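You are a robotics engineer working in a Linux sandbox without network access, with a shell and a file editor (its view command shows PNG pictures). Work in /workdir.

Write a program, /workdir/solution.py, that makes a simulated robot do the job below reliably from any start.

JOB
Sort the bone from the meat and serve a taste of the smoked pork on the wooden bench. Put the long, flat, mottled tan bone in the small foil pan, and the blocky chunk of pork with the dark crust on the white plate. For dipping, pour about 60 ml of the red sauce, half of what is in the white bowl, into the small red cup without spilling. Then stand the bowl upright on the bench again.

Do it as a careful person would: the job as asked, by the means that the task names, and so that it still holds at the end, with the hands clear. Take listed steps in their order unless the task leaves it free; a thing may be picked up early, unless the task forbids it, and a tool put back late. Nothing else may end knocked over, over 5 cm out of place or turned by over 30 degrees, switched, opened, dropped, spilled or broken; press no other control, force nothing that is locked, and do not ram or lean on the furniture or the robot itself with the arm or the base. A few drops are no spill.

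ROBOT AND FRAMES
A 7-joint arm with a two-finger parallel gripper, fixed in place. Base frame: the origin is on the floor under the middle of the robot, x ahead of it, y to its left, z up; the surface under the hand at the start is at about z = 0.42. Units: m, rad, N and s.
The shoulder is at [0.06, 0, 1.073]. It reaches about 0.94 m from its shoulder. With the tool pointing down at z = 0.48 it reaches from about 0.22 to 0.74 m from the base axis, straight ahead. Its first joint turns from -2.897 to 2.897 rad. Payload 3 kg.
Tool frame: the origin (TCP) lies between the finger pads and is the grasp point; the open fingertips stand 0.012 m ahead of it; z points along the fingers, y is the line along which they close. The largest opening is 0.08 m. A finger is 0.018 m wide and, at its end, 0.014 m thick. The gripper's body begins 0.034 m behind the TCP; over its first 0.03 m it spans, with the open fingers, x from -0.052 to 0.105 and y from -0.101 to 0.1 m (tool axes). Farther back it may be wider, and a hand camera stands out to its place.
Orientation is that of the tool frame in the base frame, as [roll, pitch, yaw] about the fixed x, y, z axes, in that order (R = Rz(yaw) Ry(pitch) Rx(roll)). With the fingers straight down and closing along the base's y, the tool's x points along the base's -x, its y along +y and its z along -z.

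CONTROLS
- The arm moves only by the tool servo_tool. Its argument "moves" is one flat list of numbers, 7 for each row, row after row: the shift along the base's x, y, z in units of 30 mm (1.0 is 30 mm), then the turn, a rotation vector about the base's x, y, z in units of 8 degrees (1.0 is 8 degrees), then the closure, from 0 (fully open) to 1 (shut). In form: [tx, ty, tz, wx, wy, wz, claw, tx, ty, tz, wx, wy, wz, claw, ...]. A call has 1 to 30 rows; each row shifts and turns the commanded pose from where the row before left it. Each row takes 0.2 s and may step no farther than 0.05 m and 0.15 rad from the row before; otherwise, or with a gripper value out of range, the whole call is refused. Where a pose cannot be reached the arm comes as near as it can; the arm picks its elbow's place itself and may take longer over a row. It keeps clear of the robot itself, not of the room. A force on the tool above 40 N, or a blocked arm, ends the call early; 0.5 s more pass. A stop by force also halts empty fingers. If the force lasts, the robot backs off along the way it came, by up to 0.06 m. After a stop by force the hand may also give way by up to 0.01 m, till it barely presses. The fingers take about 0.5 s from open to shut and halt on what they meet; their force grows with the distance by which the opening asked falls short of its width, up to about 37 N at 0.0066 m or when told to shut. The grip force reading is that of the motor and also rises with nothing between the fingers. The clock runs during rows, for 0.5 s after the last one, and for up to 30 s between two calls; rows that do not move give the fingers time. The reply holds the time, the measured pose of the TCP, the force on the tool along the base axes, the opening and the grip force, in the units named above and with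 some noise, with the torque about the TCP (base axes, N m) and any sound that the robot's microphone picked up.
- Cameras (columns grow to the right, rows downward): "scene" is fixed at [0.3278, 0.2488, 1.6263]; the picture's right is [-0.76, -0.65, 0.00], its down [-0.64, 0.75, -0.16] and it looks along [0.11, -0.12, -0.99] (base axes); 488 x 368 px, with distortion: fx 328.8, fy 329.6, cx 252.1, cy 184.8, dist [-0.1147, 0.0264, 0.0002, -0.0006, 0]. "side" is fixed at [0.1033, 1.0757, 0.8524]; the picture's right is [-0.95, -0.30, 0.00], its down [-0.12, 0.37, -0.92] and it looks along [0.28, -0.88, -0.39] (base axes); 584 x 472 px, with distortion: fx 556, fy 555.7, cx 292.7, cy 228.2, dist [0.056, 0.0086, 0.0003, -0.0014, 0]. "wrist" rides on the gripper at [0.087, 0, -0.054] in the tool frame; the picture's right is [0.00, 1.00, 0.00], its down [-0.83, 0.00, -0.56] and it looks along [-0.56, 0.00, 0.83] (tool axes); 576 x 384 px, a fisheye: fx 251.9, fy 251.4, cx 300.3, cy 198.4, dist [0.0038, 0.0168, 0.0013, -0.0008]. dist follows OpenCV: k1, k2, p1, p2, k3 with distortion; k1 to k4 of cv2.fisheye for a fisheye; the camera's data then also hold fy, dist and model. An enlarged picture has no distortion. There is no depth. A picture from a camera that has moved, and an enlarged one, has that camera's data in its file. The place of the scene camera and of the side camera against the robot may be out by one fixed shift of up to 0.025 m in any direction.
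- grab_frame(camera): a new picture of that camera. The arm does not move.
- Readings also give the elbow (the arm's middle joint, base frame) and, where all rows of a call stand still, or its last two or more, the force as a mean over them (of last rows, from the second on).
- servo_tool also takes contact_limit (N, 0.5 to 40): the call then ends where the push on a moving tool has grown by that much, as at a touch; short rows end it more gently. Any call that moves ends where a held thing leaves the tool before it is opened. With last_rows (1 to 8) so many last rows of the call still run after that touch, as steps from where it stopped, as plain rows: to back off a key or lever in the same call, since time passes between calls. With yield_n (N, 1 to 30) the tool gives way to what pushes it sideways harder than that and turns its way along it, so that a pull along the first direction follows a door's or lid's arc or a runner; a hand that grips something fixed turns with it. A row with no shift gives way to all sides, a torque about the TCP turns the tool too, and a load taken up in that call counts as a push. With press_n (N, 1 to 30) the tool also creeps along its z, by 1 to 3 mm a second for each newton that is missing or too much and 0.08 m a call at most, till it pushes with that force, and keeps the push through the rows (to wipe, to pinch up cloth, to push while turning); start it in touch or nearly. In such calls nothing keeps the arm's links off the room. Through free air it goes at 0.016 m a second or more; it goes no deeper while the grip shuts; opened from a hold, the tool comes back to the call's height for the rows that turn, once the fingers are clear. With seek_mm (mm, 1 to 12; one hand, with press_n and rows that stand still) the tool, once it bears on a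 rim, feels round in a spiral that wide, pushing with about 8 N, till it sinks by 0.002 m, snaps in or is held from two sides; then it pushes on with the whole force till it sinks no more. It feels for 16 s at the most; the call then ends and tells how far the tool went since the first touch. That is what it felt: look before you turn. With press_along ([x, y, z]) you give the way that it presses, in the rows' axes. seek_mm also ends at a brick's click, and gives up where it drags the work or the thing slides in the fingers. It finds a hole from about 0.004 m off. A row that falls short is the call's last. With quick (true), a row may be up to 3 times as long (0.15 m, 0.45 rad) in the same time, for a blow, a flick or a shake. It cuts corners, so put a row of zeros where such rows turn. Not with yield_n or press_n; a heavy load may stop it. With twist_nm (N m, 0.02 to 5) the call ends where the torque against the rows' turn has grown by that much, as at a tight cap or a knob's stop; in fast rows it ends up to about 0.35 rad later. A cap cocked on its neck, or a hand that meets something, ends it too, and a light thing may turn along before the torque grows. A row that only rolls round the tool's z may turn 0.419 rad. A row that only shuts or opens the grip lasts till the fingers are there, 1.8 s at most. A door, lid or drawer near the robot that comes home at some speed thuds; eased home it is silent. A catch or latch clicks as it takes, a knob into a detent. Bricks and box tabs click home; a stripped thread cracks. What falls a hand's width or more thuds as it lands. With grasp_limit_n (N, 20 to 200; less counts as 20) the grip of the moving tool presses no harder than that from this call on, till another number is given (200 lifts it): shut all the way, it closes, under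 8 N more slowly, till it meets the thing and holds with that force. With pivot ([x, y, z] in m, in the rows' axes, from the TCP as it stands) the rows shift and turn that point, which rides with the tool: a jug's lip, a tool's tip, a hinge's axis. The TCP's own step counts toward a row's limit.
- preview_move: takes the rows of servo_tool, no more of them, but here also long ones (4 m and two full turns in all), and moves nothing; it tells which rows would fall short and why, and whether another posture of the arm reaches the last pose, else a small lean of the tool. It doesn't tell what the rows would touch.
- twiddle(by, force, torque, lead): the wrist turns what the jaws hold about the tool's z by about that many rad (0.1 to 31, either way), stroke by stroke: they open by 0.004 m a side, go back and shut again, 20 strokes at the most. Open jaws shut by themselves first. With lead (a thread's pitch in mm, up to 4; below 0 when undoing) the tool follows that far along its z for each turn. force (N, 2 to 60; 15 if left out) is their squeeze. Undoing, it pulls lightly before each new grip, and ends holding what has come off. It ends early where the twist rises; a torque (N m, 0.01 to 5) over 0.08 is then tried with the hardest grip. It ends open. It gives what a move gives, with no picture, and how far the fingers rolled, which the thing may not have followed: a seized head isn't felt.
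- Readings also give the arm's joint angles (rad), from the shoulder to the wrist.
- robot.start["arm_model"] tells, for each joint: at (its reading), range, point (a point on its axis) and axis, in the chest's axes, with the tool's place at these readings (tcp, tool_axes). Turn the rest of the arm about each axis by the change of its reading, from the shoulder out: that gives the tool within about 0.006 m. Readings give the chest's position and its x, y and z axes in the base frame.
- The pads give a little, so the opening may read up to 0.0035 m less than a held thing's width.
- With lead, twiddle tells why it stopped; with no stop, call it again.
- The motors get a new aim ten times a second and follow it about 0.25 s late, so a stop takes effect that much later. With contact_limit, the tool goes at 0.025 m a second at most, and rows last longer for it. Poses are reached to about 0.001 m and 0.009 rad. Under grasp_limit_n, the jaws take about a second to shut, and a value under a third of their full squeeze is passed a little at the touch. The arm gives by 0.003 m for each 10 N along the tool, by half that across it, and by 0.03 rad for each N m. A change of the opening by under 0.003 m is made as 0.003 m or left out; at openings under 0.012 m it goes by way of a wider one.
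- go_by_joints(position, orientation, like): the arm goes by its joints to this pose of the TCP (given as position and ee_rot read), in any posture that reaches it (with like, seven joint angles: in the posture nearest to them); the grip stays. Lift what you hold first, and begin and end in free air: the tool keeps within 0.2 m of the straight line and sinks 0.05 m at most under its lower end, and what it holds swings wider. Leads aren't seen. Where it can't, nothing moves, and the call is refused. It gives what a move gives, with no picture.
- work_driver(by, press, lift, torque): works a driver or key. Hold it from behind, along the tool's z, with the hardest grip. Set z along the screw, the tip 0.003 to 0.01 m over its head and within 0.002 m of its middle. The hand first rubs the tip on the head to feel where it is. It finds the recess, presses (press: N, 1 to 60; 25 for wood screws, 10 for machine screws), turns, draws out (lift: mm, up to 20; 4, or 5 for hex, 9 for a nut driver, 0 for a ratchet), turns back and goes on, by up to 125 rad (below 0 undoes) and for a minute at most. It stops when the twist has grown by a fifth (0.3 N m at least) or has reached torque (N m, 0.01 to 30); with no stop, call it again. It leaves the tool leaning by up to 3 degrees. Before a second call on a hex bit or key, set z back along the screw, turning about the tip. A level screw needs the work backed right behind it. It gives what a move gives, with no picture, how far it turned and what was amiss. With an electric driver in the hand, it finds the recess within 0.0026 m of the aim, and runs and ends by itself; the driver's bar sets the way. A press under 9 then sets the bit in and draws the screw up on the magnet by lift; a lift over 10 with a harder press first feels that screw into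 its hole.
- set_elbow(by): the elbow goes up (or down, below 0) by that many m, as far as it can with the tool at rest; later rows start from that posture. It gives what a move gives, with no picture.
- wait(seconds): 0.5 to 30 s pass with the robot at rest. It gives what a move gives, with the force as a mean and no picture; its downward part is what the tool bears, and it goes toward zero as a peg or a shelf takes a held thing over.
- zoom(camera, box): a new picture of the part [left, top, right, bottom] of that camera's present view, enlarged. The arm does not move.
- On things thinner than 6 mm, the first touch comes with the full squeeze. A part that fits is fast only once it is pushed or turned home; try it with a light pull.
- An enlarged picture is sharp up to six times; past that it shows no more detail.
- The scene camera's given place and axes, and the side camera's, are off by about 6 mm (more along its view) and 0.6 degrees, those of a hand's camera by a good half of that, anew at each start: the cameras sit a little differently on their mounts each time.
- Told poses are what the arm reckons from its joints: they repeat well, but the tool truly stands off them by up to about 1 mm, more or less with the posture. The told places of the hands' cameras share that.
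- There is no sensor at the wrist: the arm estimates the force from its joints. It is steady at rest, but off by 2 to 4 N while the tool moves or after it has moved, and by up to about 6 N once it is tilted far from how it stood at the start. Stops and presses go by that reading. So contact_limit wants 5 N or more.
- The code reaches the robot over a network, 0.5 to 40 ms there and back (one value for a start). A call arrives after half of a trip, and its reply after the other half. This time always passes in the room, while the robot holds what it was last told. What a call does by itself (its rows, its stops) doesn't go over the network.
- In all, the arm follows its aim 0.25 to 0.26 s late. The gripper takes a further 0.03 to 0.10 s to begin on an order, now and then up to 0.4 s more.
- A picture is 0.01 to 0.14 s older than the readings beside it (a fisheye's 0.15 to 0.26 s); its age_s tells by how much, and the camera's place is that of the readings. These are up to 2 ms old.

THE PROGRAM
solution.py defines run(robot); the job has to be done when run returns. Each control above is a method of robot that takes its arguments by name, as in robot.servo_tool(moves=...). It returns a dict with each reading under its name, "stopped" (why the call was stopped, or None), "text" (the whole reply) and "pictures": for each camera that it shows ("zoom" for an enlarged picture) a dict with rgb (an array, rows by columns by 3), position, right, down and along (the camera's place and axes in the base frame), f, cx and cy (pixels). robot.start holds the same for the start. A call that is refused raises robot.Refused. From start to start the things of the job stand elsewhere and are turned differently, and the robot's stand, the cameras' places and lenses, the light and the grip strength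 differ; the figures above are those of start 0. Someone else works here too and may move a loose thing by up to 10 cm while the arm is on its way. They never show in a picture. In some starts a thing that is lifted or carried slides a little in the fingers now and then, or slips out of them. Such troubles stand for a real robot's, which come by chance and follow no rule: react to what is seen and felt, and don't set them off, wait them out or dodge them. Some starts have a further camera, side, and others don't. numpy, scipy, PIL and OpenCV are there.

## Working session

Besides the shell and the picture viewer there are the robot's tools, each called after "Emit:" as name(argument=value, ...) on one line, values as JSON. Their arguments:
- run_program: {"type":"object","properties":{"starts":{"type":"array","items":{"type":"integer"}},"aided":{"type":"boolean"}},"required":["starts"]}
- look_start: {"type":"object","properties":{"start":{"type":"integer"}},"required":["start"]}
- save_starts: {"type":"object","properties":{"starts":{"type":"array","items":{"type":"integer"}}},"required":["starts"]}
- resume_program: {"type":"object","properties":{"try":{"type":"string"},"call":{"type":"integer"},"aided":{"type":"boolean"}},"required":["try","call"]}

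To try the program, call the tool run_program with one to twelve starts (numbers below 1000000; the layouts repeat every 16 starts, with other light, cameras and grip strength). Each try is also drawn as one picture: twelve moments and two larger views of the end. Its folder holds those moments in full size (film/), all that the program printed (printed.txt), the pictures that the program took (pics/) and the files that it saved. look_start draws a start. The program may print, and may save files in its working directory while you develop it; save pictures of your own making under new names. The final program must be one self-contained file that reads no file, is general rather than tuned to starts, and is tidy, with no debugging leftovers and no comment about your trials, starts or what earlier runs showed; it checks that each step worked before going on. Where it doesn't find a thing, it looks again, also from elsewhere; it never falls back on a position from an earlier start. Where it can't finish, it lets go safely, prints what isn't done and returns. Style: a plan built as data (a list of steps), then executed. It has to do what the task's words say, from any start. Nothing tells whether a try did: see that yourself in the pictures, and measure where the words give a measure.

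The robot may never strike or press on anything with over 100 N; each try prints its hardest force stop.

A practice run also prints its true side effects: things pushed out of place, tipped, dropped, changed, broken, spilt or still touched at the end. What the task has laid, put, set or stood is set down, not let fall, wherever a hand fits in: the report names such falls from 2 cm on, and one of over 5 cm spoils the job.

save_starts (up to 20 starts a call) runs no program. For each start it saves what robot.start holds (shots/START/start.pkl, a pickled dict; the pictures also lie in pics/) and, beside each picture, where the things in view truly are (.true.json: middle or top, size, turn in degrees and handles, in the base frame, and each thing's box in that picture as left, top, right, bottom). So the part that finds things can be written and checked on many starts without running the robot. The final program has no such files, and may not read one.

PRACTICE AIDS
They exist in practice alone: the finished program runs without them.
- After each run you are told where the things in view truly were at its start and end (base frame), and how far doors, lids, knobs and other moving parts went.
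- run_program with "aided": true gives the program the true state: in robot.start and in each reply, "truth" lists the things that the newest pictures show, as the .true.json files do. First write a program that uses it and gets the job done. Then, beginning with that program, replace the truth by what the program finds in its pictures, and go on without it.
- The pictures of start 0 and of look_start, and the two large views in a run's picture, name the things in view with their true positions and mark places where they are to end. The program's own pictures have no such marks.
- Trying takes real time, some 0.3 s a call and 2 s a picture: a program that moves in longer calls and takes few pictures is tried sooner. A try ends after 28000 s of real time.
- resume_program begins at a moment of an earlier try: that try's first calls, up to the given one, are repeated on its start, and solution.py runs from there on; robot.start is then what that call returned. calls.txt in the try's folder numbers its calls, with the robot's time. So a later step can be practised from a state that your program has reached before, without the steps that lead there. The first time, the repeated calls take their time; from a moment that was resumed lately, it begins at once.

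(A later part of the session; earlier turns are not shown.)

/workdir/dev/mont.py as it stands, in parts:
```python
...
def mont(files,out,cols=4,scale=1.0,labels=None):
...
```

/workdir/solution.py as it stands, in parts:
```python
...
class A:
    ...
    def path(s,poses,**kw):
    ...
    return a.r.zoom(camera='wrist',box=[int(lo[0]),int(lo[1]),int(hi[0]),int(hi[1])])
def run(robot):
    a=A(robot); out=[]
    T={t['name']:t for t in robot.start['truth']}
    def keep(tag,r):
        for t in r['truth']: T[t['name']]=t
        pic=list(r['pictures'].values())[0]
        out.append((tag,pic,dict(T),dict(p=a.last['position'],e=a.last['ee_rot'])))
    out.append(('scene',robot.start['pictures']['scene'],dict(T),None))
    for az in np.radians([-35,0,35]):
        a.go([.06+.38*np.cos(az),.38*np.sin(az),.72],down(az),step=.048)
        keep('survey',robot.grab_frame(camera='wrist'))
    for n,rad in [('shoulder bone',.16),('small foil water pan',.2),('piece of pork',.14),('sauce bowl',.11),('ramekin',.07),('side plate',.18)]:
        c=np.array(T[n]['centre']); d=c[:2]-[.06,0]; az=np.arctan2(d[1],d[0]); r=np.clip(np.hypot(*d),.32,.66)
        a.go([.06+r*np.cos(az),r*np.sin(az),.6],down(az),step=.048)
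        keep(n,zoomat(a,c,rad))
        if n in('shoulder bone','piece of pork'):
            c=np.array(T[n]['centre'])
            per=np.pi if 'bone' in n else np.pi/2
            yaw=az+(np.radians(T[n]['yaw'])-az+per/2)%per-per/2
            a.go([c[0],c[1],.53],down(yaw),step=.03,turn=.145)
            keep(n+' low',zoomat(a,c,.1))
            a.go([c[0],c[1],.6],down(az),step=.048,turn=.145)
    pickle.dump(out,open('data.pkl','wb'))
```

Emit:
run_program(starts=[16,17,18,19,20,21,22,23], aided=true)

```text
start 16: the program ran to its end; ended at 21 s after 24 calls; force stops 0; side effects: none; picture: runs/005_start16/film.png
truly, at the start (base frame, m): shoulder bone middle [0.347, 0.209, 0.426], turned 2.0 degrees; small foil water pan middle [0.603, 0.352, 0.445], turned -119.0 degrees; piece of pork middle [0.59, 0.064, 0.447], turned -133.0 degrees; side plate middle [0.579, -0.309, 0.43], turned 96.0 degrees; sauce bowl middle [0.428, 0.021, 0.451], turned -75.0 degrees; ramekin middle [0.336, -0.188, 0.443], turned -35.0 degrees; right deck bench top [0.49, 0.15, 0.42], turned -90.0 degrees
truly, at the end (base frame, m): shoulder bone middle [0.347, 0.209, 0.426], turned 2.0 degrees; small foil water pan middle [0.603, 0.352, 0.445], turned -119.0 degrees; piece of pork middle [0.59, 0.064, 0.447], turned -133.0 degrees; side plate middle [0.579, -0.309, 0.43], turned 96.0 degrees; sauce bowl middle [0.428, 0.021, 0.451], turned -75.0 degrees; ramekin middle [0.336, -0.188, 0.443], turned -35.0 degrees; right deck bench top [0.49, 0.15, 0.42], turned -90.0 degrees
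 0.0801 0.0 q [-0.567, 0.489, 0.016, 2.677, 0.265, -0.03, -0.208] None []
   aim [0.44 0.   0.72]
path t 3.5 [0.4401, 0.0004, 0.7191] [-3.138, -0.009, 3.136] F [0.0, -0.1, -0.1] [0.07, -0.14, -0.01] gap 0.0801 0.1 q [0.051, 0.492, 0.0, 2.674, 0.206, -0.016, -0.152] None []
   aim [0.3713 0.218  0.72  ]
path t 5.2 [0.371, 0.2177, 0.7207] [-3.141, 0.0, -2.531] F [0.5, -0.5, -0.9] [-0.01, -0.06, -0.06] gap 0.0801 0.0 q [0.639, 0.485, 0.007, 2.684, 0.15, -0.028, -0.115] None []
   aim [0.347 0.209 0.6  ]
path t 6.3 [0.3472, 0.21, 0.6] [3.136, 0.005, -2.511] F [-0.7, 0.8, 1.1] [0.01, -0.17, 0.1] gap 0.0801 0.0 q [0.593, 0.925, 0.054, 2.517, 0.124, -0.307, -0.122] None []
   aim [0.347 0.209 0.53 ]
path t 7.8 [0.3468, 0.2078, 0.5298] [-3.138, -0.004, -3.105] F [0.3, 0.7, 0.4] [-0.16, -0.03, 0.19] gap 0.0801 0.1 q [0.538, 1.162, 0.138, 2.323, 0.377, -0.358, 0.202] None []
   aim [0.347 0.209 0.6  ]
path t 9.3 [0.3468, 0.2091, 0.5998] [-3.14, 0.006, -2.51] F [0.2, 0.5, 1.2] [0.14, -0.04, -0.18] gap 0.0801 0.1 q [0.606, 0.925, 0.045, 2.52, 0.126, -0.311, -0.119] None []
   aim [0.603 0.352 0.6  ]
path t 11.4 [0.6029, 0.352, 0.6003] [3.138, -0.004, -2.567] F [1.5, 2.0, 0.2] [-0.14, 0.11, 0.02] gap 0.0801 0.1 q [0.621, 1.169, -0.044, 1.536, 0.101, 0.442, -0.063] None []
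   aim [0.59  0.064 0.6  ]
path t 13.3 [0.5899, 0.0649, 0.6004] [3.138, 0.005, -3.023] F [1.4, 1.1, 0.3] [0.02, 0.23, 0.04] gap 0.0801 0.0 q [0.194, 0.997, -0.037, 2.002, 0.244, 0.141, -0.185] None []
   aim [0.59  0.064 0.53 ]
path t 14.9 [0.5905, 0.0636, 0.5298] [-3.137, -0.002, -2.316] F [0.2, 1.4, 1.0] [-0.23, 0.03, 0.04] gap 0.0801 0.0 q [0.103, 1.201, 0.003, 1.838, -0.084, 0.101, -0.639] None []
   aim [0.59  0.064 0.6  ]
path t 16.4 [0.5892, 0.0639, 0.599] [3.14, 0.002, -3.028] F [-0.2, 1.4, -0.7] [0.01, 0.04, -0.02] gap 0.0801 0.0 q [0.192, 1.0, -0.037, 2.0, 0.23, 0.141, -0.169] None []
   aim [0.428 0.021 0.6  ]
path t 17.7 [0.4289, 0.0207, 0.6005] [-3.138, 0.005, -3.082] F [-0.7, 0.2, 1.7] [0.08, 0.08, 0.07] gap 0.0801 0.1 q [0.024, 0.922, 0.073, 2.482, 0.23, -0.272, -0.213] None []
   aim [ 0.336 -0.188  0.6  ]
path t 19.4 [0.3363, -0.1882, 0.5999] [3.14, -0.005, 2.543] F [-1.0, 0.1, -0.6] [0.01, -0.09, 0.01] gap 0.0801 0.0 q [-0.637, 0.93, 0.056, 2.564, 0.126, -0.349, -0.124] None []
   aim [ 0.579 -0.309  0.6  ]
path t 21.1 [0.5786, -0.3084, 0.5998] [3.14, -0.009, 2.606] F [-2.0, -0.4, -1.0] [0.16, -0.14, -0.01] gap 0.0801 0.0 q [-0.461, 1.093, -0.061, 1.73, 0.175, 0.333, -0.119] None []

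start 17: the program ran to its end; ended at 28 s after 24 calls; force stops 0; side effects: none; picture: runs/005_start17/film.png
truly, at the start (base frame, m): shoulder bone middle [0.35, 0.168, 0.426], turned -61.0 degrees; small foil water pan middle [0.627, 0.258, 0.445], turned 82.0 degrees; piece of pork middle [0.574, -0.279, 0.447], turned 174.0 degrees; side plate middle [0.408, -0.557, 0.43], turned -87.0 degrees; sauce bowl middle [0.448, -0.096, 0.451], turned -155.0 degrees; ramekin middle [0.364, -0.28, 0.443], turned -176.0 degrees; right deck bench top [0.49, -0.1, 0.42], turned -90.0 degrees; meat claw middle [0.45, 0.357, 0.431], turned -90.0 degrees
truly, at the end (base frame, m): shoulder bone middle [0.35, 0.168, 0.426], turned -61.0 degrees; small foil water pan middle [0.627, 0.258, 0.445], turned 82.0 degrees; piece of pork middle [0.574, -0.279, 0.447], turned 174.0 degrees; side plate middle [0.408, -0.557, 0.43], turned -87.0 degrees; sauce bowl middle [0.448, -0.096, 0.451], turned -155.0 degrees; ramekin middle [0.364, -0.28, 0.443], turned -176.0 degrees; right deck bench top [0.49, -0.1, 0.42], turned -90.0 degrees
p 0.08 0.1 q [-0.628, 0.487, -0.005, 2.681, -0.115, -0.026, 0.091] None []
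   aim [0.44 0.   0.72]
path t 5.8 [0.4389, -0.0021, 0.7196] [3.136, -0.002, 3.14] F [-0.6, 1.0, 1.5] [-0.07, 0.03, 0.08] gap 0.08 0.1 q [-0.045, 0.49, 0.0, 2.683, -0.154, -0.03, 0.11] None []
   aim [0.3713 0.218  0.72  ]
path t 8.2 [0.3714, 0.219, 0.7202] [-3.135, 0.002, -2.532] F [-1.0, -0.5, 2.2] [0.13, -0.06, 0.09] gap 0.08 0.0 q [0.604, 0.489, -0.026, 2.679, -0.18, -0.03, 0.15] None []
   aim [0.35  0.168 0.6  ]
path t 9.5 [0.3503, 0.1676, 0.5999] [3.136, 0.002, -2.618] F [0.8, -0.9, 1.1] [0.14, 0.13, -0.03] gap 0.08 0.1 q [0.56, 0.932, -0.065, 2.562, -0.162, -0.358, 0.15] None []
   aim [0.35  0.168 0.53 ]
path t 12.2 [0.3503, 0.168, 0.5301] [-3.138, 0.003, -1.06] F [-1.3, 0.1, 0.6] [0.16, -0.08, 0.09] gap 0.08 0.1 q [0.836, 1.244, -0.367, 2.292, -0.777, -0.508, -0.656] None []
   aim [0.35  0.168 0.6  ]
path t 15.1 [0.3504, 0.1678, 0.5999] [-3.14, 0.002, -2.62] F [1.8, 0.4, -0.5] [0.0, 0.16, 0.11] gap 0.08 0.1 q [0.574, 0.932, -0.072, 2.562, -0.161, -0.358, 0.161] None []
   aim [0.627 0.258 0.6  ]
path t 17.0 [0.628, 0.2581, 0.6001] [3.138, -0.009, -2.716] F [0.6, 0.6, -0.7] [-0.02, 0.13, 0.17] gap 0.08 0.0 q [0.358, 1.126, 0.061, 1.642, -0.14, 0.386, 0.087] None []
   aim [ 0.574 -0.279  0.6  ]
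path t 19.9 [0.5723, -0.2787, 0.5998] [-3.138, 0.002, 2.649] F [-0.1, 1.7, 0.3] [-0.17, 0.02, 0.05] gap 0.08 0.0 q [-0.492, 1.058, -0.005, 1.82, 0.002, 0.262, -0.003] None []
   aim [ 0.574 -0.279  0.53 ]
path t 21.8 [0.5742, -0.2783, 0.5304] [3.14, -0.002, 3.033] F [-0.2, -2.0, -2.3] [0.27, 0.01, 0.03] gap 0.08 0.1 q [-0.552, 1.262, 0.038, 1.641, -0.15, 0.244, -0.286] None []
   aim [ 0.574 -0.279  0.6  ]
path t 22.9 [0.5733, -0.2789, 0.5998] [-3.142, 0.002, 2.639] F [-1.3, 0.1, -1.4] [-0.02, -0.21, 0.03] gap 0.08 0.1 q [-0.492, 1.059, -0.003, 1.819, 0.012, 0.264, -0.003] None []
   aim [ 0.448 -0.096  0.6  ]
path t 24.5 [0.4483, -0.0967, 0.5999] [-3.135, 0.005, 2.904] F [-1.8, 0.9, 0.0] [0.04, -0.16, 0.17] gap 0.08 0.0 q [-0.229, 0.918, -0.012, 2.409, -0.014, -0.19, 0.016] None []
   aim [ 0.364 -0.28   0.6  ]
path t 26.1 [0.3636, -0.2802, 0.5995] [3.136, -0.004, 2.396] F [-0.6, 0.0, 1.6] [0.1, -0.03, 0.18] gap 0.08 0.1 q [-0.756, 0.92, 0.0, 2.37, -0.035, -0.145, 0.023] None []
   aim [ 0.408 -0.557  0.6  ]
path t 27.9 [0.409, -0.5563, 0.6006] [-3.142, -0.005, 2.136] F [0.3, -0.3, 1.3] [-0.06, 0.11, 0.22] gap 0.08 0.0 q [-1.004, 1.189, -0.009, 1.489, 0.016, 0.471, -0.014] None []

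start 18: the program ran to its end; ended at 22 s after 24 calls; force stops 0; side effects: none; picture: runs/005_start18/film.png
truly, at the start (base frame, m): shoulder bone middle [0.38, 0.331, 0.426], turned 0.0 degrees; small foil water pan middle [0.58, 0.331, 0.445], turned -90.0 degrees; piece of pork middle [0.552, 0.071, 0.447], turned 69.0 degrees; side plate middle [0.509, -0.326, 0.43], turned 142.0 degrees; sauce bowl middle [0.354, 0.138, 0.451], turned -103.0 degrees; ramekin middle [0.492, -0.07, 0.443], turned -146.0 degrees; right deck bench top [0.49, -0.25, 0.42], turned -90.0 degrees
truly, at the end (base frame, m): shoulder bone middle [0.38, 0.331, 0.426], turned 0.0 degrees; small foil water pan middle [0.58, 0.331, 0.445], turned -90.0 degrees; piece of pork middle [0.552, 0.071, 0.447], turned 69.0 degrees; side plate middle [0.509, -0.326, 0.43], turned 142.0 degrees; sauce bowl middle [0.354, 0.138, 0.451], turned -103.0 degrees; ramekin middle [0.492, -0.07, 0.443], turned -146.0 degrees; right deck bench top [0.49, -0.25, 0.42], turned -90.0 degrees
6, 0.49, 0.023, 2.679, 0.267, -0.033, -0.209] None []
   aim [0.44 0.   0.72]
path t 3.5 [0.4397, 0.0004, 0.7199] [-3.138, -0.003, -3.135] F [0.7, -0.9, -0.3] [0.19, 0.06, -0.09] gap 0.0799 0.0 q [0.049, 0.489, 0.002, 2.677, 0.208, -0.023, -0.164] None []
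   aim [0.3713 0.218  0.72  ]
path t 5.3 [0.3718, 0.2186, 0.7196] [-3.14, 0.002, -2.531] F [0.8, 0.2, 0.4] [0.06, 0.07, -0.14] gap 0.0799 0.0 q [0.639, 0.49, 0.007, 2.679, 0.152, -0.03, -0.117] None []
   aim [0.38  0.331 0.6  ]
path t 6.7 [0.3792, 0.3299, 0.6002] [3.138, -0.005, -2.344] F [0.2, -0.6, 0.1] [0.07, 0.0, -0.05] gap 0.0799 0.0 q [0.815, 0.935, 0.007, 2.241, 0.119, -0.028, -0.098] None []
   aim [0.38  0.331 0.53 ]
path t 8.4 [0.3796, 0.332, 0.5298] [-3.142, 0.005, -3.14] F [0.4, -2.1, 1.0] [0.33, -0.01, -0.06] gap 0.0799 0.0 q [0.859, 1.157, 0.033, 2.046, 0.492, -0.073, 0.38] None []
   aim [0.38  0.331 0.6  ]
path t 10.2 [0.3804, 0.3303, 0.6008] [-3.14, 0.002, -2.333] F [-0.5, -1.7, -0.9] [0.17, -0.04, -0.05] gap 0.0799 0.0 q [0.819, 0.935, 0.002, 2.241, 0.105, -0.037, -0.093] None []
   aim [0.58  0.331 0.6  ]
path t 11.7 [0.58, 0.3308, 0.5995] [3.14, -0.005, -2.578] F [-0.9, -1.8, -0.7] [0.21, -0.07, -0.08] gap 0.0799 0.1 q [0.635, 1.114, -0.059, 1.677, 0.157, 0.36, -0.101] None []
   aim [0.552 0.071 0.6  ]
path t 13.6 [0.5519, 0.0706, 0.6002] [3.141, 0.005, -3.0] F [-0.8, -0.1, -0.5] [0.01, -0.1, -0.07] gap 0.0799 0.1 q [0.204, 0.963, -0.016, 2.124, 0.25, 0.052, -0.197] None []
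   aim [0.552 0.071 0.53 ]
path t 15.0 [0.5524, 0.0717, 0.5299] [-3.14, -0.007, 2.775] F [-0.8, -0.4, -0.9] [0.04, -0.06, -0.1] gap 0.0799 0.0 q [0.241, 1.176, -0.017, 1.934, 0.471, 0.044, 0.129] None []
   aim [0.552 0.071 0.6  ]
path t 16.4 [0.5511, 0.0708, 0.5992] [-3.14, 0.005, -2.992] F [-1.2, 0.0, -0.3] [0.05, -0.1, -0.13] gap 0.0799 0.1 q [0.202, 0.965, -0.016, 2.124, 0.237, 0.049, -0.194] None []
   aim [0.354 0.138 0.6  ]
path t 18.0 [0.3545, 0.138, 0.6007] [-3.14, -0.002, -2.712] F [-0.9, -0.6, -0.7] [0.18, -0.07, -0.08] gap 0.0799 0.1 q [0.368, 0.935, 0.101, 2.581, 0.225, -0.38, -0.211] None []
   aim [ 0.492 -0.07   0.6  ]
path t 20.6 [0.4916, -0.0695, 0.6001] [3.133, 0.0, 2.985] F [-0.4, -0.1, -0.7] [-0.03, -0.03, -0.06] gap 0.0799 0.1 q [-0.162, 0.927, 0.03, 2.304, 0.169, -0.091, -0.155] None []
   aim [ 0.509 -0.326  0.6  ]
path t 22.3 [0.5089, -0.3268, 0.5998] [-3.135, -0.002, 2.511] F [-0.1, -0.5, 0.1] [0.02, 0.06, -0.16] gap 0.0799 0.0 q [-0.522, 1.026, -0.07, 1.92, 0.262, 0.206, -0.185] None []

start 19: the program ran to its end; ended at 21 s after 24 calls; force stops 0; side effects: none; picture: runs/005_start19/film.png
truly, at the start (base frame, m): shoulder bone middle [0.462, 0.315, 0.426], turned -165.0 degrees; small foil water pan middle [0.661, 0.305, 0.445], turned -85.0 degrees; piece of pork middle [0.63, 0.021, 0.447], turned 51.0 degrees; side plate middle [0.573, -0.381, 0.43], turned 153.0 degrees; sauce bowl middle [0.441, 0.143, 0.451], turned -123.0 degrees; ramekin middle [0.508, -0.08, 0.443], turned 29.0 degrees; right deck bench top [0.54, -0.1, 0.42], turned -90.0 degrees
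truly, at the end (base frame, m): shoulder bone middle [0.462, 0.315, 0.426], turned -165.0 degrees; small foil water pan middle [0.661, 0.305, 0.445], turned -85.0 degrees; piece of pork middle [0.63, 0.021, 0.447], turned 51.0 degrees; side plate middle [0.573, -0.381, 0.43], turned 153.0 degrees; sauce bowl middle [0.441, 0.143, 0.451], turned -123.0 degrees; ramekin middle [0.508, -0.08, 0.443], turned 29.0 degrees; right deck bench top [0.54, -0.1, 0.42], turned -90.0 degrees
-0.01, 0.0, 0.03] gap 0.08 0.1 q [-0.628, 0.489, 0.01, 2.683, -0.007, -0.028, -0.003] None []
   aim [0.44 0.   0.72]
path t 3.9 [0.4399, 0.0006, 0.7202] [-3.133, -0.002, 3.133] F [1.0, -0.1, -0.3] [-0.05, 0.05, -0.02] gap 0.08 0.1 q [0.023, 0.489, -0.023, 2.683, -0.033, -0.028, 0.045] None []
   aim [0.3713 0.218  0.72  ]
path t 5.7 [0.3716, 0.2181, 0.7203] [3.14, 0.007, -2.529] F [0.5, -1.8, -0.3] [0.21, 0.05, 0.12] gap 0.08 0.1 q [0.595, 0.49, -0.005, 2.686, -0.082, -0.04, 0.061] None []
   aim [0.462 0.315 0.6  ]
path t 7.0 [0.462, 0.3144, 0.5997] [3.136, -0.009, -2.477] F [0.3, -0.1, 0.3] [0.04, -0.02, 0.09] gap 0.08 0.0 q [0.634, 0.974, 0.016, 2.077, -0.079, 0.099, 0.056] None []
   aim [0.462 0.315 0.53 ]
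path t 8.2 [0.4627, 0.3145, 0.5299] [-3.135, 0.004, -2.874] F [1.8, -0.1, 0.0] [0.0, 0.16, 0.12] gap 0.08 0.0 q [0.7, 1.182, -0.014, 1.916, 0.108, 0.045, 0.319] None []
   aim [0.462 0.315 0.6  ]
path t 9.5 [0.4615, 0.3158, 0.6003] [3.136, 0.002, -2.479] F [-0.1, 0.1, 0.0] [-0.11, 0.03, 0.04] gap 0.08 0.1 q [0.635, 0.974, 0.016, 2.082, -0.079, 0.084, 0.059] None []
   aim [0.6485 0.2987 0.6   ]
path t 10.9 [0.6488, 0.2978, 0.5999] [-3.139, -0.007, -2.67] F [0.5, 0.2, -0.7] [-0.06, 0.07, -0.04] gap 0.08 0.1 q [0.454, 1.197, 0.014, 1.47, -0.033, 0.483, 0.017] None []
   aim [0.63  0.021 0.6  ]
path t 12.9 [0.6302, 0.0212, 0.6] [3.141, 0.005, -3.106] F [0.7, 0.5, -0.4] [-0.07, 0.04, 0.15] gap 0.08 0.0 q [0.065, 1.04, -0.017, 1.874, 0.066, 0.223, -0.045] None []
   aim [0.63  0.021 0.53 ]
path t 14.4 [0.6305, 0.0215, 0.5301] [3.14, 0.004, 2.457] F [0.6, 0.9, -0.3] [-0.12, 0.1, 0.15] gap 0.08 0.1 q [0.162, 1.25, -0.08, 1.688, 0.361, 0.215, 0.468] None []
   aim [0.63  0.021 0.6  ]
path t 16.1 [0.6289, 0.0212, 0.5995] [-3.136, -0.005, -3.098] F [-0.2, -0.4, -0.2] [0.03, -0.02, 0.09] gap 0.08 0.1 q [0.068, 1.04, -0.023, 1.871, 0.059, 0.237, -0.045] None []
   aim [0.441 0.143 0.6  ]
path t 17.6 [0.4413, 0.1431, 0.6002] [-3.141, 0.007, -2.791] F [1.6, -0.4, -0.2] [-0.02, 0.09, 0.07] gap 0.08 0.0 q [0.36, 0.92, 0.005, 2.391, 0.033, -0.176, -0.021] None []
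   aim [ 0.508 -0.08   0.6  ]
path t 19.2 [0.5081, -0.0795, 0.5999] [3.135, -0.007, 2.967] F [1.8, -0.1, 0.3] [0.07, 0.21, -0.02] gap 0.08 0.1 q [-0.185, 0.934, 0.01, 2.251, 0.028, -0.037, -0.031] None []
   aim [ 0.573 -0.381  0.6  ]
path t 21.2 [0.5731, -0.381, 0.5999] [3.14, -0.001, 2.505] F [0.1, -0.3, -0.4] [-0.02, 0.05, 0.04] gap 0.08 0.0 q [-0.595, 1.154, -0.04, 1.578, 0.094, 0.414, -0.063] None []

start 20: the program ran to its end; ended at 24 s after 24 calls; force stops 0; side effects: none; picture: runs/005_start20/film.png
truly, at the start (base frame, m): shoulder bone middle [0.609, -0.038, 0.426], turned 41.0 degrees; small foil water pan middle [0.721, -0.17, 0.445], turned -135.0 degrees; piece of pork middle [0.545, -0.289, 0.447], turned -82.0 degrees; side plate middle [0.161, -0.519, 0.43], turned -63.0 degrees; sauce bowl middle [0.436, -0.175, 0.451], turned 55.0 degrees; ramekin middle [0.352, -0.358, 0.443], turned 47.0 degrees; right deck bench top [0.311, -0.452, 0.42], turned -135.0 degrees
truly, at the end (base frame, m): shoulder bone middle [0.609, -0.038, 0.426], turned 41.0 degrees; small foil water pan middle [0.721, -0.17, 0.445], turned -135.0 degrees; piece of pork middle [0.545, -0.289, 0.447], turned -82.0 degrees; side plate middle [0.161, -0.519, 0.43], turned -63.0 degrees; sauce bowl middle [0.436, -0.175, 0.451], turned 55.0 degrees; ramekin middle [0.352, -0.358, 0.443], turned 47.0 degrees; right deck bench top [0.311, -0.452, 0.42], turned -135.0 degrees
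 0.01, 2.683, 0.175, -0.031, -0.136] None []
   aim [0.44 0.   0.72]
path t 3.9 [0.4403, -0.0001, 0.7202] [-3.14, -0.002, -3.14] F [-0.4, -1.0, -0.2] [0.04, -0.15, 0.05] gap 0.08 0.0 q [0.024, 0.489, 0.005, 2.681, 0.126, -0.026, -0.099] None []
   aim [0.3713 0.218  0.72  ]
path t 5.8 [0.3708, 0.2172, 0.72] [-3.14, 0.0, -2.527] F [1.5, 0.1, -0.1] [-0.03, -0.04, 0.03] gap 0.08 0.1 q [0.63, 0.487, 0.0, 2.686, 0.077, -0.031, -0.061] None []
   aim [ 0.609 -0.038  0.6  ]
path t 8.7 [0.6097, -0.0365, 0.5996] [3.138, 0.0, 3.07] F [0.1, -0.6, 0.0] [-0.02, -0.21, 0.05] gap 0.08 0.0 q [-0.026, 1.016, -0.023, 1.943, 0.131, 0.185, -0.094] None []
   aim [ 0.609 -0.038  0.53 ]
path t 11.2 [0.6089, -0.0393, 0.5303] [-3.14, -0.002, -2.433] F [1.9, 0.6, 0.5] [-0.09, 0.08, -0.07] gap 0.08 0.2 q [-0.133, 1.218, 0.031, 1.773, -0.216, 0.154, -0.618] None []
   aim [ 0.609 -0.038  0.6  ]
path t 12.9 [0.6096, -0.0383, 0.6001] [3.138, 0.005, 3.077] F [0.9, -0.9, -1.1] [0.04, -0.1, -0.05] gap 0.08 0.1 q [-0.033, 1.016, -0.021, 1.946, 0.119, 0.176, -0.096] None []
   aim [ 0.6992 -0.1644  0.6   ]
path t 14.2 [0.6986, -0.1642, 0.5999] [-3.138, -0.005, 2.89] F [-1.6, 1.0, -0.2] [-0.12, -0.33, -0.01] gap 0.08 0.1 q [-0.18, 1.199, -0.073, 1.47, 0.138, 0.482, -0.079] None []
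   aim [ 0.545 -0.289  0.6  ]
path t 15.8 [0.5452, -0.2895, 0.5998] [3.138, 0.004, 2.604] F [-0.6, -0.1, 0.0] [-0.11, -0.14, -0.13] gap 0.08 0.1 q [-0.456, 1.035, -0.054, 1.888, 0.234, 0.22, -0.173] None []
   aim [ 0.545 -0.289  0.53 ]
path t 17.3 [0.5453, -0.2885, 0.5298] [3.142, -0.005, -3.0] F [1.2, -0.5, 0.7] [-0.14, 0.04, -0.06] gap 0.08 0.0 q [-0.552, 1.234, 0.009, 1.721, -0.058, 0.192, -0.634] None []
   aim [ 0.545 -0.289  0.6  ]
path t 18.9 [0.5447, -0.2892, 0.5998] [3.142, 0.007, 2.597] F [0.7, 0.1, 0.4] [-0.12, -0.08, -0.01] gap 0.08 0.0 q [-0.438, 1.037, -0.065, 1.89, 0.265, 0.215, -0.187] None []
   aim [ 0.436 -0.175  0.6  ]
path t 20.2 [0.4356, -0.1749, 0.6005] [-3.138, 0.002, 2.707] F [1.4, 0.0, 0.1] [-0.01, 0.05, -0.07] gap 0.08 0.0 q [-0.429, 0.922, 0.047, 2.363, 0.272, -0.15, -0.236] None []
   aim [ 0.352 -0.358  0.6  ]
path t 21.7 [0.3519, -0.3577, 0.599] [3.14, -0.012, 2.262] F [-0.7, 0.4, 0.6] [-0.02, -0.25, 0.04] gap 0.08 0.1 q [-0.843, 0.941, 0.007, 2.22, 0.274, -0.009, -0.232] None []
   aim [ 0.161 -0.519  0.6  ]
path t 23.5 [0.1617, -0.5199, 0.6005] [3.138, 0.002, 1.761] F [0.7, 0.3, 0.1] [-0.05, -0.15, -0.07] gap 0.08 0.0 q [-1.278, 0.995, -0.051, 2.011, 0.321, 0.141, -0.244] None []

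start 21: the program ran to its end; ended at 22 s after 24 calls; force stops 0; side effects: none; picture: runs/005_start21/film.png
truly, at the start (base frame, m): shoulder bone middle [0.445, 0.293, 0.426], turned -87.0 degrees; small foil water pan middle [0.611, 0.421, 0.445], turned 11.0 degrees; piece of pork middle [0.545, 0.265, 0.447], turned 168.0 degrees; side plate middle [0.615, -0.348, 0.43], turned 93.0 degrees; sauce bowl middle [0.392, 0.062, 0.451], turned 136.0 degrees; ramekin middle [0.563, 0.009, 0.443], turned 65.0 degrees; right deck bench top [0.49, 0.15, 0.42], turned -90.0 degrees
truly, at the end (base frame, m): shoulder bone middle [0.445, 0.293, 0.426], turned -87.0 degrees; small foil water pan middle [0.611, 0.421, 0.445], turned 11.0 degrees; piece of pork middle [0.545, 0.265, 0.447], turned 168.0 degrees; side plate middle [0.615, -0.348, 0.43], turned 93.0 degrees; sauce bowl middle [0.392, 0.062, 0.451], turned 136.0 degrees; ramekin middle [0.563, 0.009, 0.443], turned 65.0 degrees; right deck bench top [0.49, 0.15, 0.42], turned -90.0 degrees
0, -0.5] [0.27, -0.02, 0.02] gap 0.08 0.0 q [-0.606, 0.489, 0.016, 2.683, 0.112, -0.026, -0.094] None []
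   aim [0.44 0.   0.72]
path t 3.8 [0.4407, 0.0001, 0.7203] [-3.131, 0.0, -3.14] F [-1.0, 0.2, -0.6] [0.06, -0.08, 0.05] gap 0.08 0.0 q [0.042, 0.489, -0.019, 2.681, 0.073, -0.028, -0.047] None []
   aim [0.3713 0.218  0.72  ]
path t 5.5 [0.3709, 0.218, 0.7206] [-3.141, 0.005, -2.538] F [0.9, -1.1, -0.1] [0.25, 0.04, -0.03] gap 0.08 0.0 q [0.616, 0.487, 0.002, 2.688, 0.031, -0.04, -0.017] None []
   aim [0.445 0.293 0.6  ]
path t 7.0 [0.4447, 0.2926, 0.5995] [3.134, -0.005, -2.491] F [0.3, 1.5, 0.8] [-0.06, -0.01, -0.04] gap 0.08 0.1 q [0.642, 0.953, 0.007, 2.166, 0.016, 0.028, -0.021] None []
   aim [0.445 0.293 0.53 ]
path t 9.0 [0.4451, 0.294, 0.5305] [3.14, 0.002, -1.513] F [-0.2, -0.6, 1.5] [0.19, 0.01, 0.07] gap 0.08 0.0 q [0.572, 1.166, 0.0, 1.981, -0.447, -0.003, -0.607] None []
   aim [0.445 0.293 0.6  ]
path t 11.0 [0.4455, 0.2926, 0.5999] [-3.136, 0.002, -2.494] F [-0.1, -1.4, 0.9] [0.24, -0.08, -0.01] gap 0.08 0.0 q [0.66, 0.953, -0.005, 2.168, 0.01, 0.019, -0.003] None []
   aim [0.5844 0.4007 0.6   ]
path t 12.3 [0.5836, 0.4006, 0.5992] [3.14, -0.007, -2.485] F [1.5, -1.4, 0.3] [0.15, 0.09, -0.04] gap 0.08 0.0 q [0.653, 1.197, 0.002, 1.471, 0.003, 0.48, -0.007] None []
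   aim [0.545 0.265 0.6  ]
path t 13.6 [0.5445, 0.2653, 0.6004] [3.138, 0.014, -2.642] F [0.6, -0.7, 0.4] [0.27, 0.09, -0.08] gap 0.08 0.0 q [0.51, 1.016, -0.003, 1.946, 0.037, 0.164, -0.028] None []
   aim [0.545 0.265 0.53 ]
path t 15.1 [0.5458, 0.2646, 0.5297] [-3.14, -0.01, 2.927] F [1.1, -0.8, 0.1] [0.14, 0.11, 0.0] gap 0.08 0.1 q [0.6, 1.227, -0.058, 1.752, 0.337, 0.183, 0.464] None []
   aim [0.545 0.265 0.6  ]
path t 16.7 [0.5446, 0.2651, 0.6] [-3.142, 0.002, -2.634] F [0.0, -0.8, 1.2] [0.18, 0.06, -0.1] gap 0.08 0.1 q [0.511, 1.018, -0.007, 1.939, 0.026, 0.183, -0.026] None []
   aim [0.392 0.062 0.6  ]
path t 18.5 [0.392, 0.0626, 0.6012] [3.141, 0.003, -2.963] F [0.2, -1.2, 0.8] [0.28, 0.03, 0.0] gap 0.08 0.0 q [0.176, 0.927, 0.016, 2.562, 0.037, -0.351, -0.026] None []
   aim [0.563 0.009 0.6  ]
path t 19.9 [0.5631, 0.0086, 0.5984] [-3.138, -0.007, -3.124] F [0.2, 0.6, 0.1] [0.01, 0.02, 0.0] gap 0.08 0.1 q [0.03, 0.97, -0.007, 2.101, 0.031, 0.077, -0.023] None []
   aim [ 0.615 -0.348  0.6  ]
path t 22.1 [0.6149, -0.3486, 0.6012] [-3.142, 0.0, 2.576] F [0.9, 0.8, 0.0] [-0.04, 0.14, -0.05] gap 0.08 0.3 q [-0.482, 1.185, -0.079, 1.499, 0.162, 0.464, -0.093] None []

start 22: the program ran to its end; ended at 24 s after 24 calls; force stops 0; side effects: none; picture: runs/005_start22/film.png
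truly, at the start (base frame, m): shoulder bone middle [0.38, 0.437, 0.426], turned 0.0 degrees; small foil water pan middle [0.58, 0.437, 0.445], turned -90.0 degrees; piece of pork middle [0.623, 0.082, 0.447], turned 73.0 degrees; side plate middle [0.554, -0.351, 0.43], turned 2.0 degrees; sauce bowl middle [0.411, 0.159, 0.451], turned -49.0 degrees; ramekin middle [0.329, -0.067, 0.443], turned -100.0 degrees; right deck bench top [0.49, -0.15, 0.42], turned -90.0 degrees
truly, at the end (base frame, m): shoulder bone middle [0.38, 0.437, 0.426], turned 0.0 degrees; small foil water pan middle [0.58, 0.437, 0.445], turned -90.0 degrees; piece of pork middle [0.623, 0.082, 0.447], turned 73.0 degrees; side plate middle [0.554, -0.351, 0.43], turned 2.0 degrees; sauce bowl middle [0.411, 0.159, 0.451], turned -49.0 degrees; ramekin middle [0.329, -0.067, 0.443], turned -100.0 degrees; right deck bench top [0.49, -0.15, 0.42], turned -90.0 degrees
.15, -0.04] gap 0.08 0.1 q [-0.607, 0.487, 0.023, 2.686, 0.131, -0.035, -0.11] None []
   aim [0.44 0.   0.72]
path t 3.5 [0.4404, -0.0008, 0.7196] [-3.133, -0.005, 3.14] F [0.0, -2.0, -0.4] [0.14, -0.25, 0.06] gap 0.08 0.1 q [0.038, 0.49, -0.014, 2.677, 0.089, -0.021, -0.061] None []
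   aim [0.3713 0.218  0.72  ]
path t 5.2 [0.3711, 0.2187, 0.7198] [3.14, -0.003, -2.529] F [-0.6, -1.4, 1.0] [0.09, -0.36, 0.17] gap 0.08 0.1 q [0.614, 0.489, 0.005, 2.681, 0.037, -0.024, -0.031] None []
   aim [0.38  0.437 0.6  ]
path t 7.0 [0.3799, 0.4372, 0.5996] [3.14, -0.003, -2.208] F [0.1, -0.4, 1.4] [0.01, -0.22, 0.08] gap 0.08 0.0 q [0.93, 1.005, 0.005, 1.974, -0.012, 0.166, 0.012] None []
   aim [0.38  0.437 0.53 ]
path t 8.9 [0.3809, 0.4364, 0.5311] [3.141, 0.004, -3.138] F [-0.6, 1.0, 0.2] [-0.12, -0.19, 0.29] gap 0.08 0.1 q [1.054, 1.211, -0.059, 1.798, 0.389, 0.141, 0.646] None []
   aim [0.38  0.437 0.6  ]
path t 10.8 [0.3797, 0.4372, 0.5991] [-3.14, 0.005, -2.201] F [-1.5, -0.2, -0.8] [0.06, -0.33, -0.12] gap 0.08 0.0 q [0.934, 1.007, 0.002, 1.977, -0.026, 0.154, 0.019] None []
   aim [0.5653 0.4246 0.6   ]
path t 12.2 [0.5649, 0.4253, 0.6005] [3.14, -0.007, -2.448] F [0.8, 1.2, 0.7] [-0.1, -0.18, 0.01] gap 0.08 0.1 q [0.709, 1.196, -0.009, 1.471, 0.023, 0.482, -0.007] None []
   aim [0.623 0.082 0.6  ]
path t 15.2 [0.624, 0.0825, 0.5994] [-3.138, 0.003, -2.995] F [-1.2, 0.3, 0.1] [-0.14, -0.26, 0.13] gap 0.08 0.0 q [0.22, 1.044, -0.051, 1.871, 0.18, 0.229, -0.127] None []
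   aim [0.623 0.082 0.53 ]
path t 16.6 [0.6223, 0.0825, 0.5303] [3.14, 0.0, 2.84] F [-1.7, -1.1, -0.3] [0.09, -0.32, 0.16] gap 0.08 0.0 q [0.265, 1.244, -0.075, 1.696, 0.36, 0.213, 0.192] None []
   aim [0.623 0.082 0.6  ]
path t 18.8 [0.6244, 0.0812, 0.6002] [3.136, 0.0, -2.995] F [-0.4, 0.3, -0.7] [-0.17, -0.1, 0.04] gap 0.08 0.1 q [0.204, 1.04, -0.04, 1.869, 0.171, 0.236, -0.131] None []
   aim [0.411 0.159 0.6  ]
path t 20.3 [0.4101, 0.1595, 0.6] [-3.137, 0.009, -2.712] F [-1.3, 0.5, 1.7] [0.1, -0.27, -0.01] gap 0.08 0.0 q [0.419, 0.92, 0.038, 2.447, 0.154, -0.236, -0.138] None []
   aim [ 0.3705 -0.0773  0.6   ]
path t 22.0 [0.3697, -0.0782, 0.6001] [3.138, -0.005, 2.892] F [0.6, 0.8, 0.3] [-0.14, 0.07, 0.08] gap 0.08 0.0 q [-0.269, 0.937, 0.026, 2.597, 0.051, -0.387, -0.051] None []
   aim [ 0.554 -0.351  0.6  ]
path t 24.0 [0.5546, -0.3507, 0.5996] [3.141, -0.009, 2.529] F [-1.0, 0.3, -0.4] [-0.2, -0.23, 0.0] gap 0.08 0.1 q [-0.571, 1.096, -0.038, 1.719, 0.103, 0.339, -0.073] None []

start 23: the program ran to its end; ended at 22 s after 24 calls; force stops 0; side effects: none; picture: runs/005_start23/film.png
truly, at the start (base frame, m): shoulder bone middle [0.336, 0.528, 0.426], turned 38.0 degrees; small foil water pan middle [0.542, 0.487, 0.445], turned -76.0 degrees; piece of pork middle [0.606, 0.186, 0.447], turned 171.0 degrees; side plate middle [0.54, -0.155, 0.43], turned 142.0 degrees; sauce bowl middle [0.442, 0.255, 0.451], turned -166.0 degrees; ramekin middle [0.399, 0.095, 0.443], turned -25.0 degrees; right deck bench top [0.49, 0.25, 0.42], turned -90.0 degrees
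truly, at the end (base frame, m): shoulder bone middle [0.336, 0.528, 0.426], turned 38.0 degrees; small foil water pan middle [0.542, 0.487, 0.445], turned -76.0 degrees; piece of pork middle [0.603, 0.107, 0.447], turned 167.0 degrees; side plate middle [0.54, -0.155, 0.43], turned 142.0 degrees; sauce bowl middle [0.442, 0.255, 0.451], turned -166.0 degrees; ramekin middle [0.399, 0.095, 0.443], turned -25.0 degrees; right deck bench top [0.49, 0.25, 0.42], turned -90.0 degrees
, 0.489, 0.014, 2.681, 0.045, -0.024, -0.042] None []
   aim [0.44 0.   0.72]
path t 3.9 [0.4406, 0.0003, 0.7205] [-3.133, 0.003, -3.14] F [0.0, 0.6, -1.2] [-0.05, -0.08, -0.09] gap 0.0801 0.0 q [0.028, 0.487, -0.017, 2.684, 0.021, -0.033, -0.009] None []
   aim [0.3713 0.218  0.72  ]
path t 5.7 [0.3703, 0.2176, 0.7195] [3.138, -0.002, -2.532] F [-0.6, 1.3, -1.7] [-0.16, -0.1, -0.05] gap 0.0801 0.2 q [0.599, 0.489, 0.007, 2.684, -0.016, -0.03, 0.012] None []
   aim [0.336 0.528 0.6  ]
path t 7.7 [0.3359, 0.5282, 0.6002] [-3.14, -0.004, -2.051] F [0.6, 0.1, -0.9] [-0.01, -0.07, -0.1] gap 0.0801 0.0 q [1.056, 1.077, 0.026, 1.768, -0.084, 0.302, 0.058] None []
   aim [0.336 0.528 0.53 ]
path t 9.0 [0.336, 0.5278, 0.53] [3.136, 0.009, -2.481] F [-0.2, -0.8, -1.6] [0.02, 0.02, -0.01] gap 0.0801 0.0 q [1.121, 1.278, -0.023, 1.602, 0.086, 0.253, 0.368] None []
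   aim [0.336 0.528 0.6  ]
path t 10.2 [0.3363, 0.5274, 0.5998] [3.141, -0.002, -2.051] F [0.9, -0.1, -2.6] [0.03, 0.08, 0.02] gap 0.0801 0.0 q [1.049, 1.077, 0.03, 1.77, -0.091, 0.298, 0.059] None []
   aim [0.5243 0.4691 0.6   ]
path t 11.7 [0.5243, 0.4694, 0.5999] [-3.141, -0.003, -2.347] F [1.1, 0.8, -1.8] [-0.07, 0.13, -0.01] gap 0.0801 0.0 q [0.782, 1.199, 0.009, 1.47, -0.019, 0.478, 0.009] None []
   aim [0.606 0.186 0.6  ]
path t 13.7 [0.6064, 0.1858, 0.5998] [-3.14, 0.007, -2.817] F [0.9, -0.4, -0.6] [-0.06, 0.19, -0.07] gap 0.0801 0.0 q [0.361, 1.049, -0.024, 1.848, 0.08, 0.239, -0.054] None []
   aim [0.606 0.186 0.53 ]
path t 15.1 [0.6062, 0.1858, 0.5305] [-3.138, -0.004, 2.983] F [-0.6, 0.1, -1.7] [0.02, -0.03, -0.02] gap 0.0801 0.1 q [0.428, 1.253, -0.068, 1.665, 0.276, 0.237, 0.297] None []
   aim [0.606 0.186 0.6  ]
path t 16.5 [0.6055, 0.1854, 0.5991] [3.142, 0.002, -2.812] F [0.2, -0.6, -1.9] [-0.03, 0.06, -0.04] gap 0.0801 0.1 q [0.358, 1.051, -0.021, 1.848, 0.073, 0.243, -0.054] None []
   aim [0.442 0.255 0.6  ]
path t 17.9 [0.4413, 0.2555, 0.601] [-3.139, 0.002, -2.555] F [-1.2, 0.9, -0.8] [-0.19, -0.14, -0.06] gap 0.0801 0.1 q [0.597, 0.934, 0.0, 2.246, 0.037, -0.04, -0.024] None []
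   aim [0.399 0.095 0.6  ]
path t 19.2 [0.399, 0.0955, 0.5994] [3.136, 0.004, -2.866] F [0.3, -0.5, -0.8] [0.08, 0.06, -0.04] gap 0.0801 0.1 q [0.26, 0.927, 0.014, 2.525, 0.019, -0.314, -0.026] None []
   aim [ 0.54  -0.155  0.6  ]
path t 21.8 [0.5411, -0.1547, 0.6] [-3.141, -0.009, 2.825] F [1.1, -0.6, -0.7] [0.09, 0.19, -0.04] gap 0.0801 0.1 q [-0.288, 0.969, -0.009, 2.096, 0.079, 0.087, -0.056] None []
```

```bash
cd /workdir; sed -i 's/^def run(robot):/def print(*a,**k): pass\ndef run(robot):/' solution.py; cp solution.py dev/collect.py; cat > dev/data.py <<'E'
import pickle,glob,re
def sets():
    out={}
    for f in sorted(glob.glob('/workdir/runs/*/data.pkl')):
        out[int(re.search(r'start(\d+)',f).group(1))]=f
    return out
def load(s): return pickle.load(open(sets()[s],'rb'))
E
python3 - <<'E'
import sys;sys.path.insert(0,'dev')
import data,cv2; from mont import mont
o=[];l=[]
for s in range(16,24):
    for tag,p,T,_ in data.load(s)[4:]:
        im=p['rgb'][:,:,::-1]; k=245/max(im.shape[:2]); o.append(cv2.resize(im,None,fx=k,fy=k,interpolation=cv2.INTER_AREA)); l.append(f"{s} f{p['f']:.0f}")
mont(o,'view/a.png',8,1,l)
E
```

```text
(no output)
```

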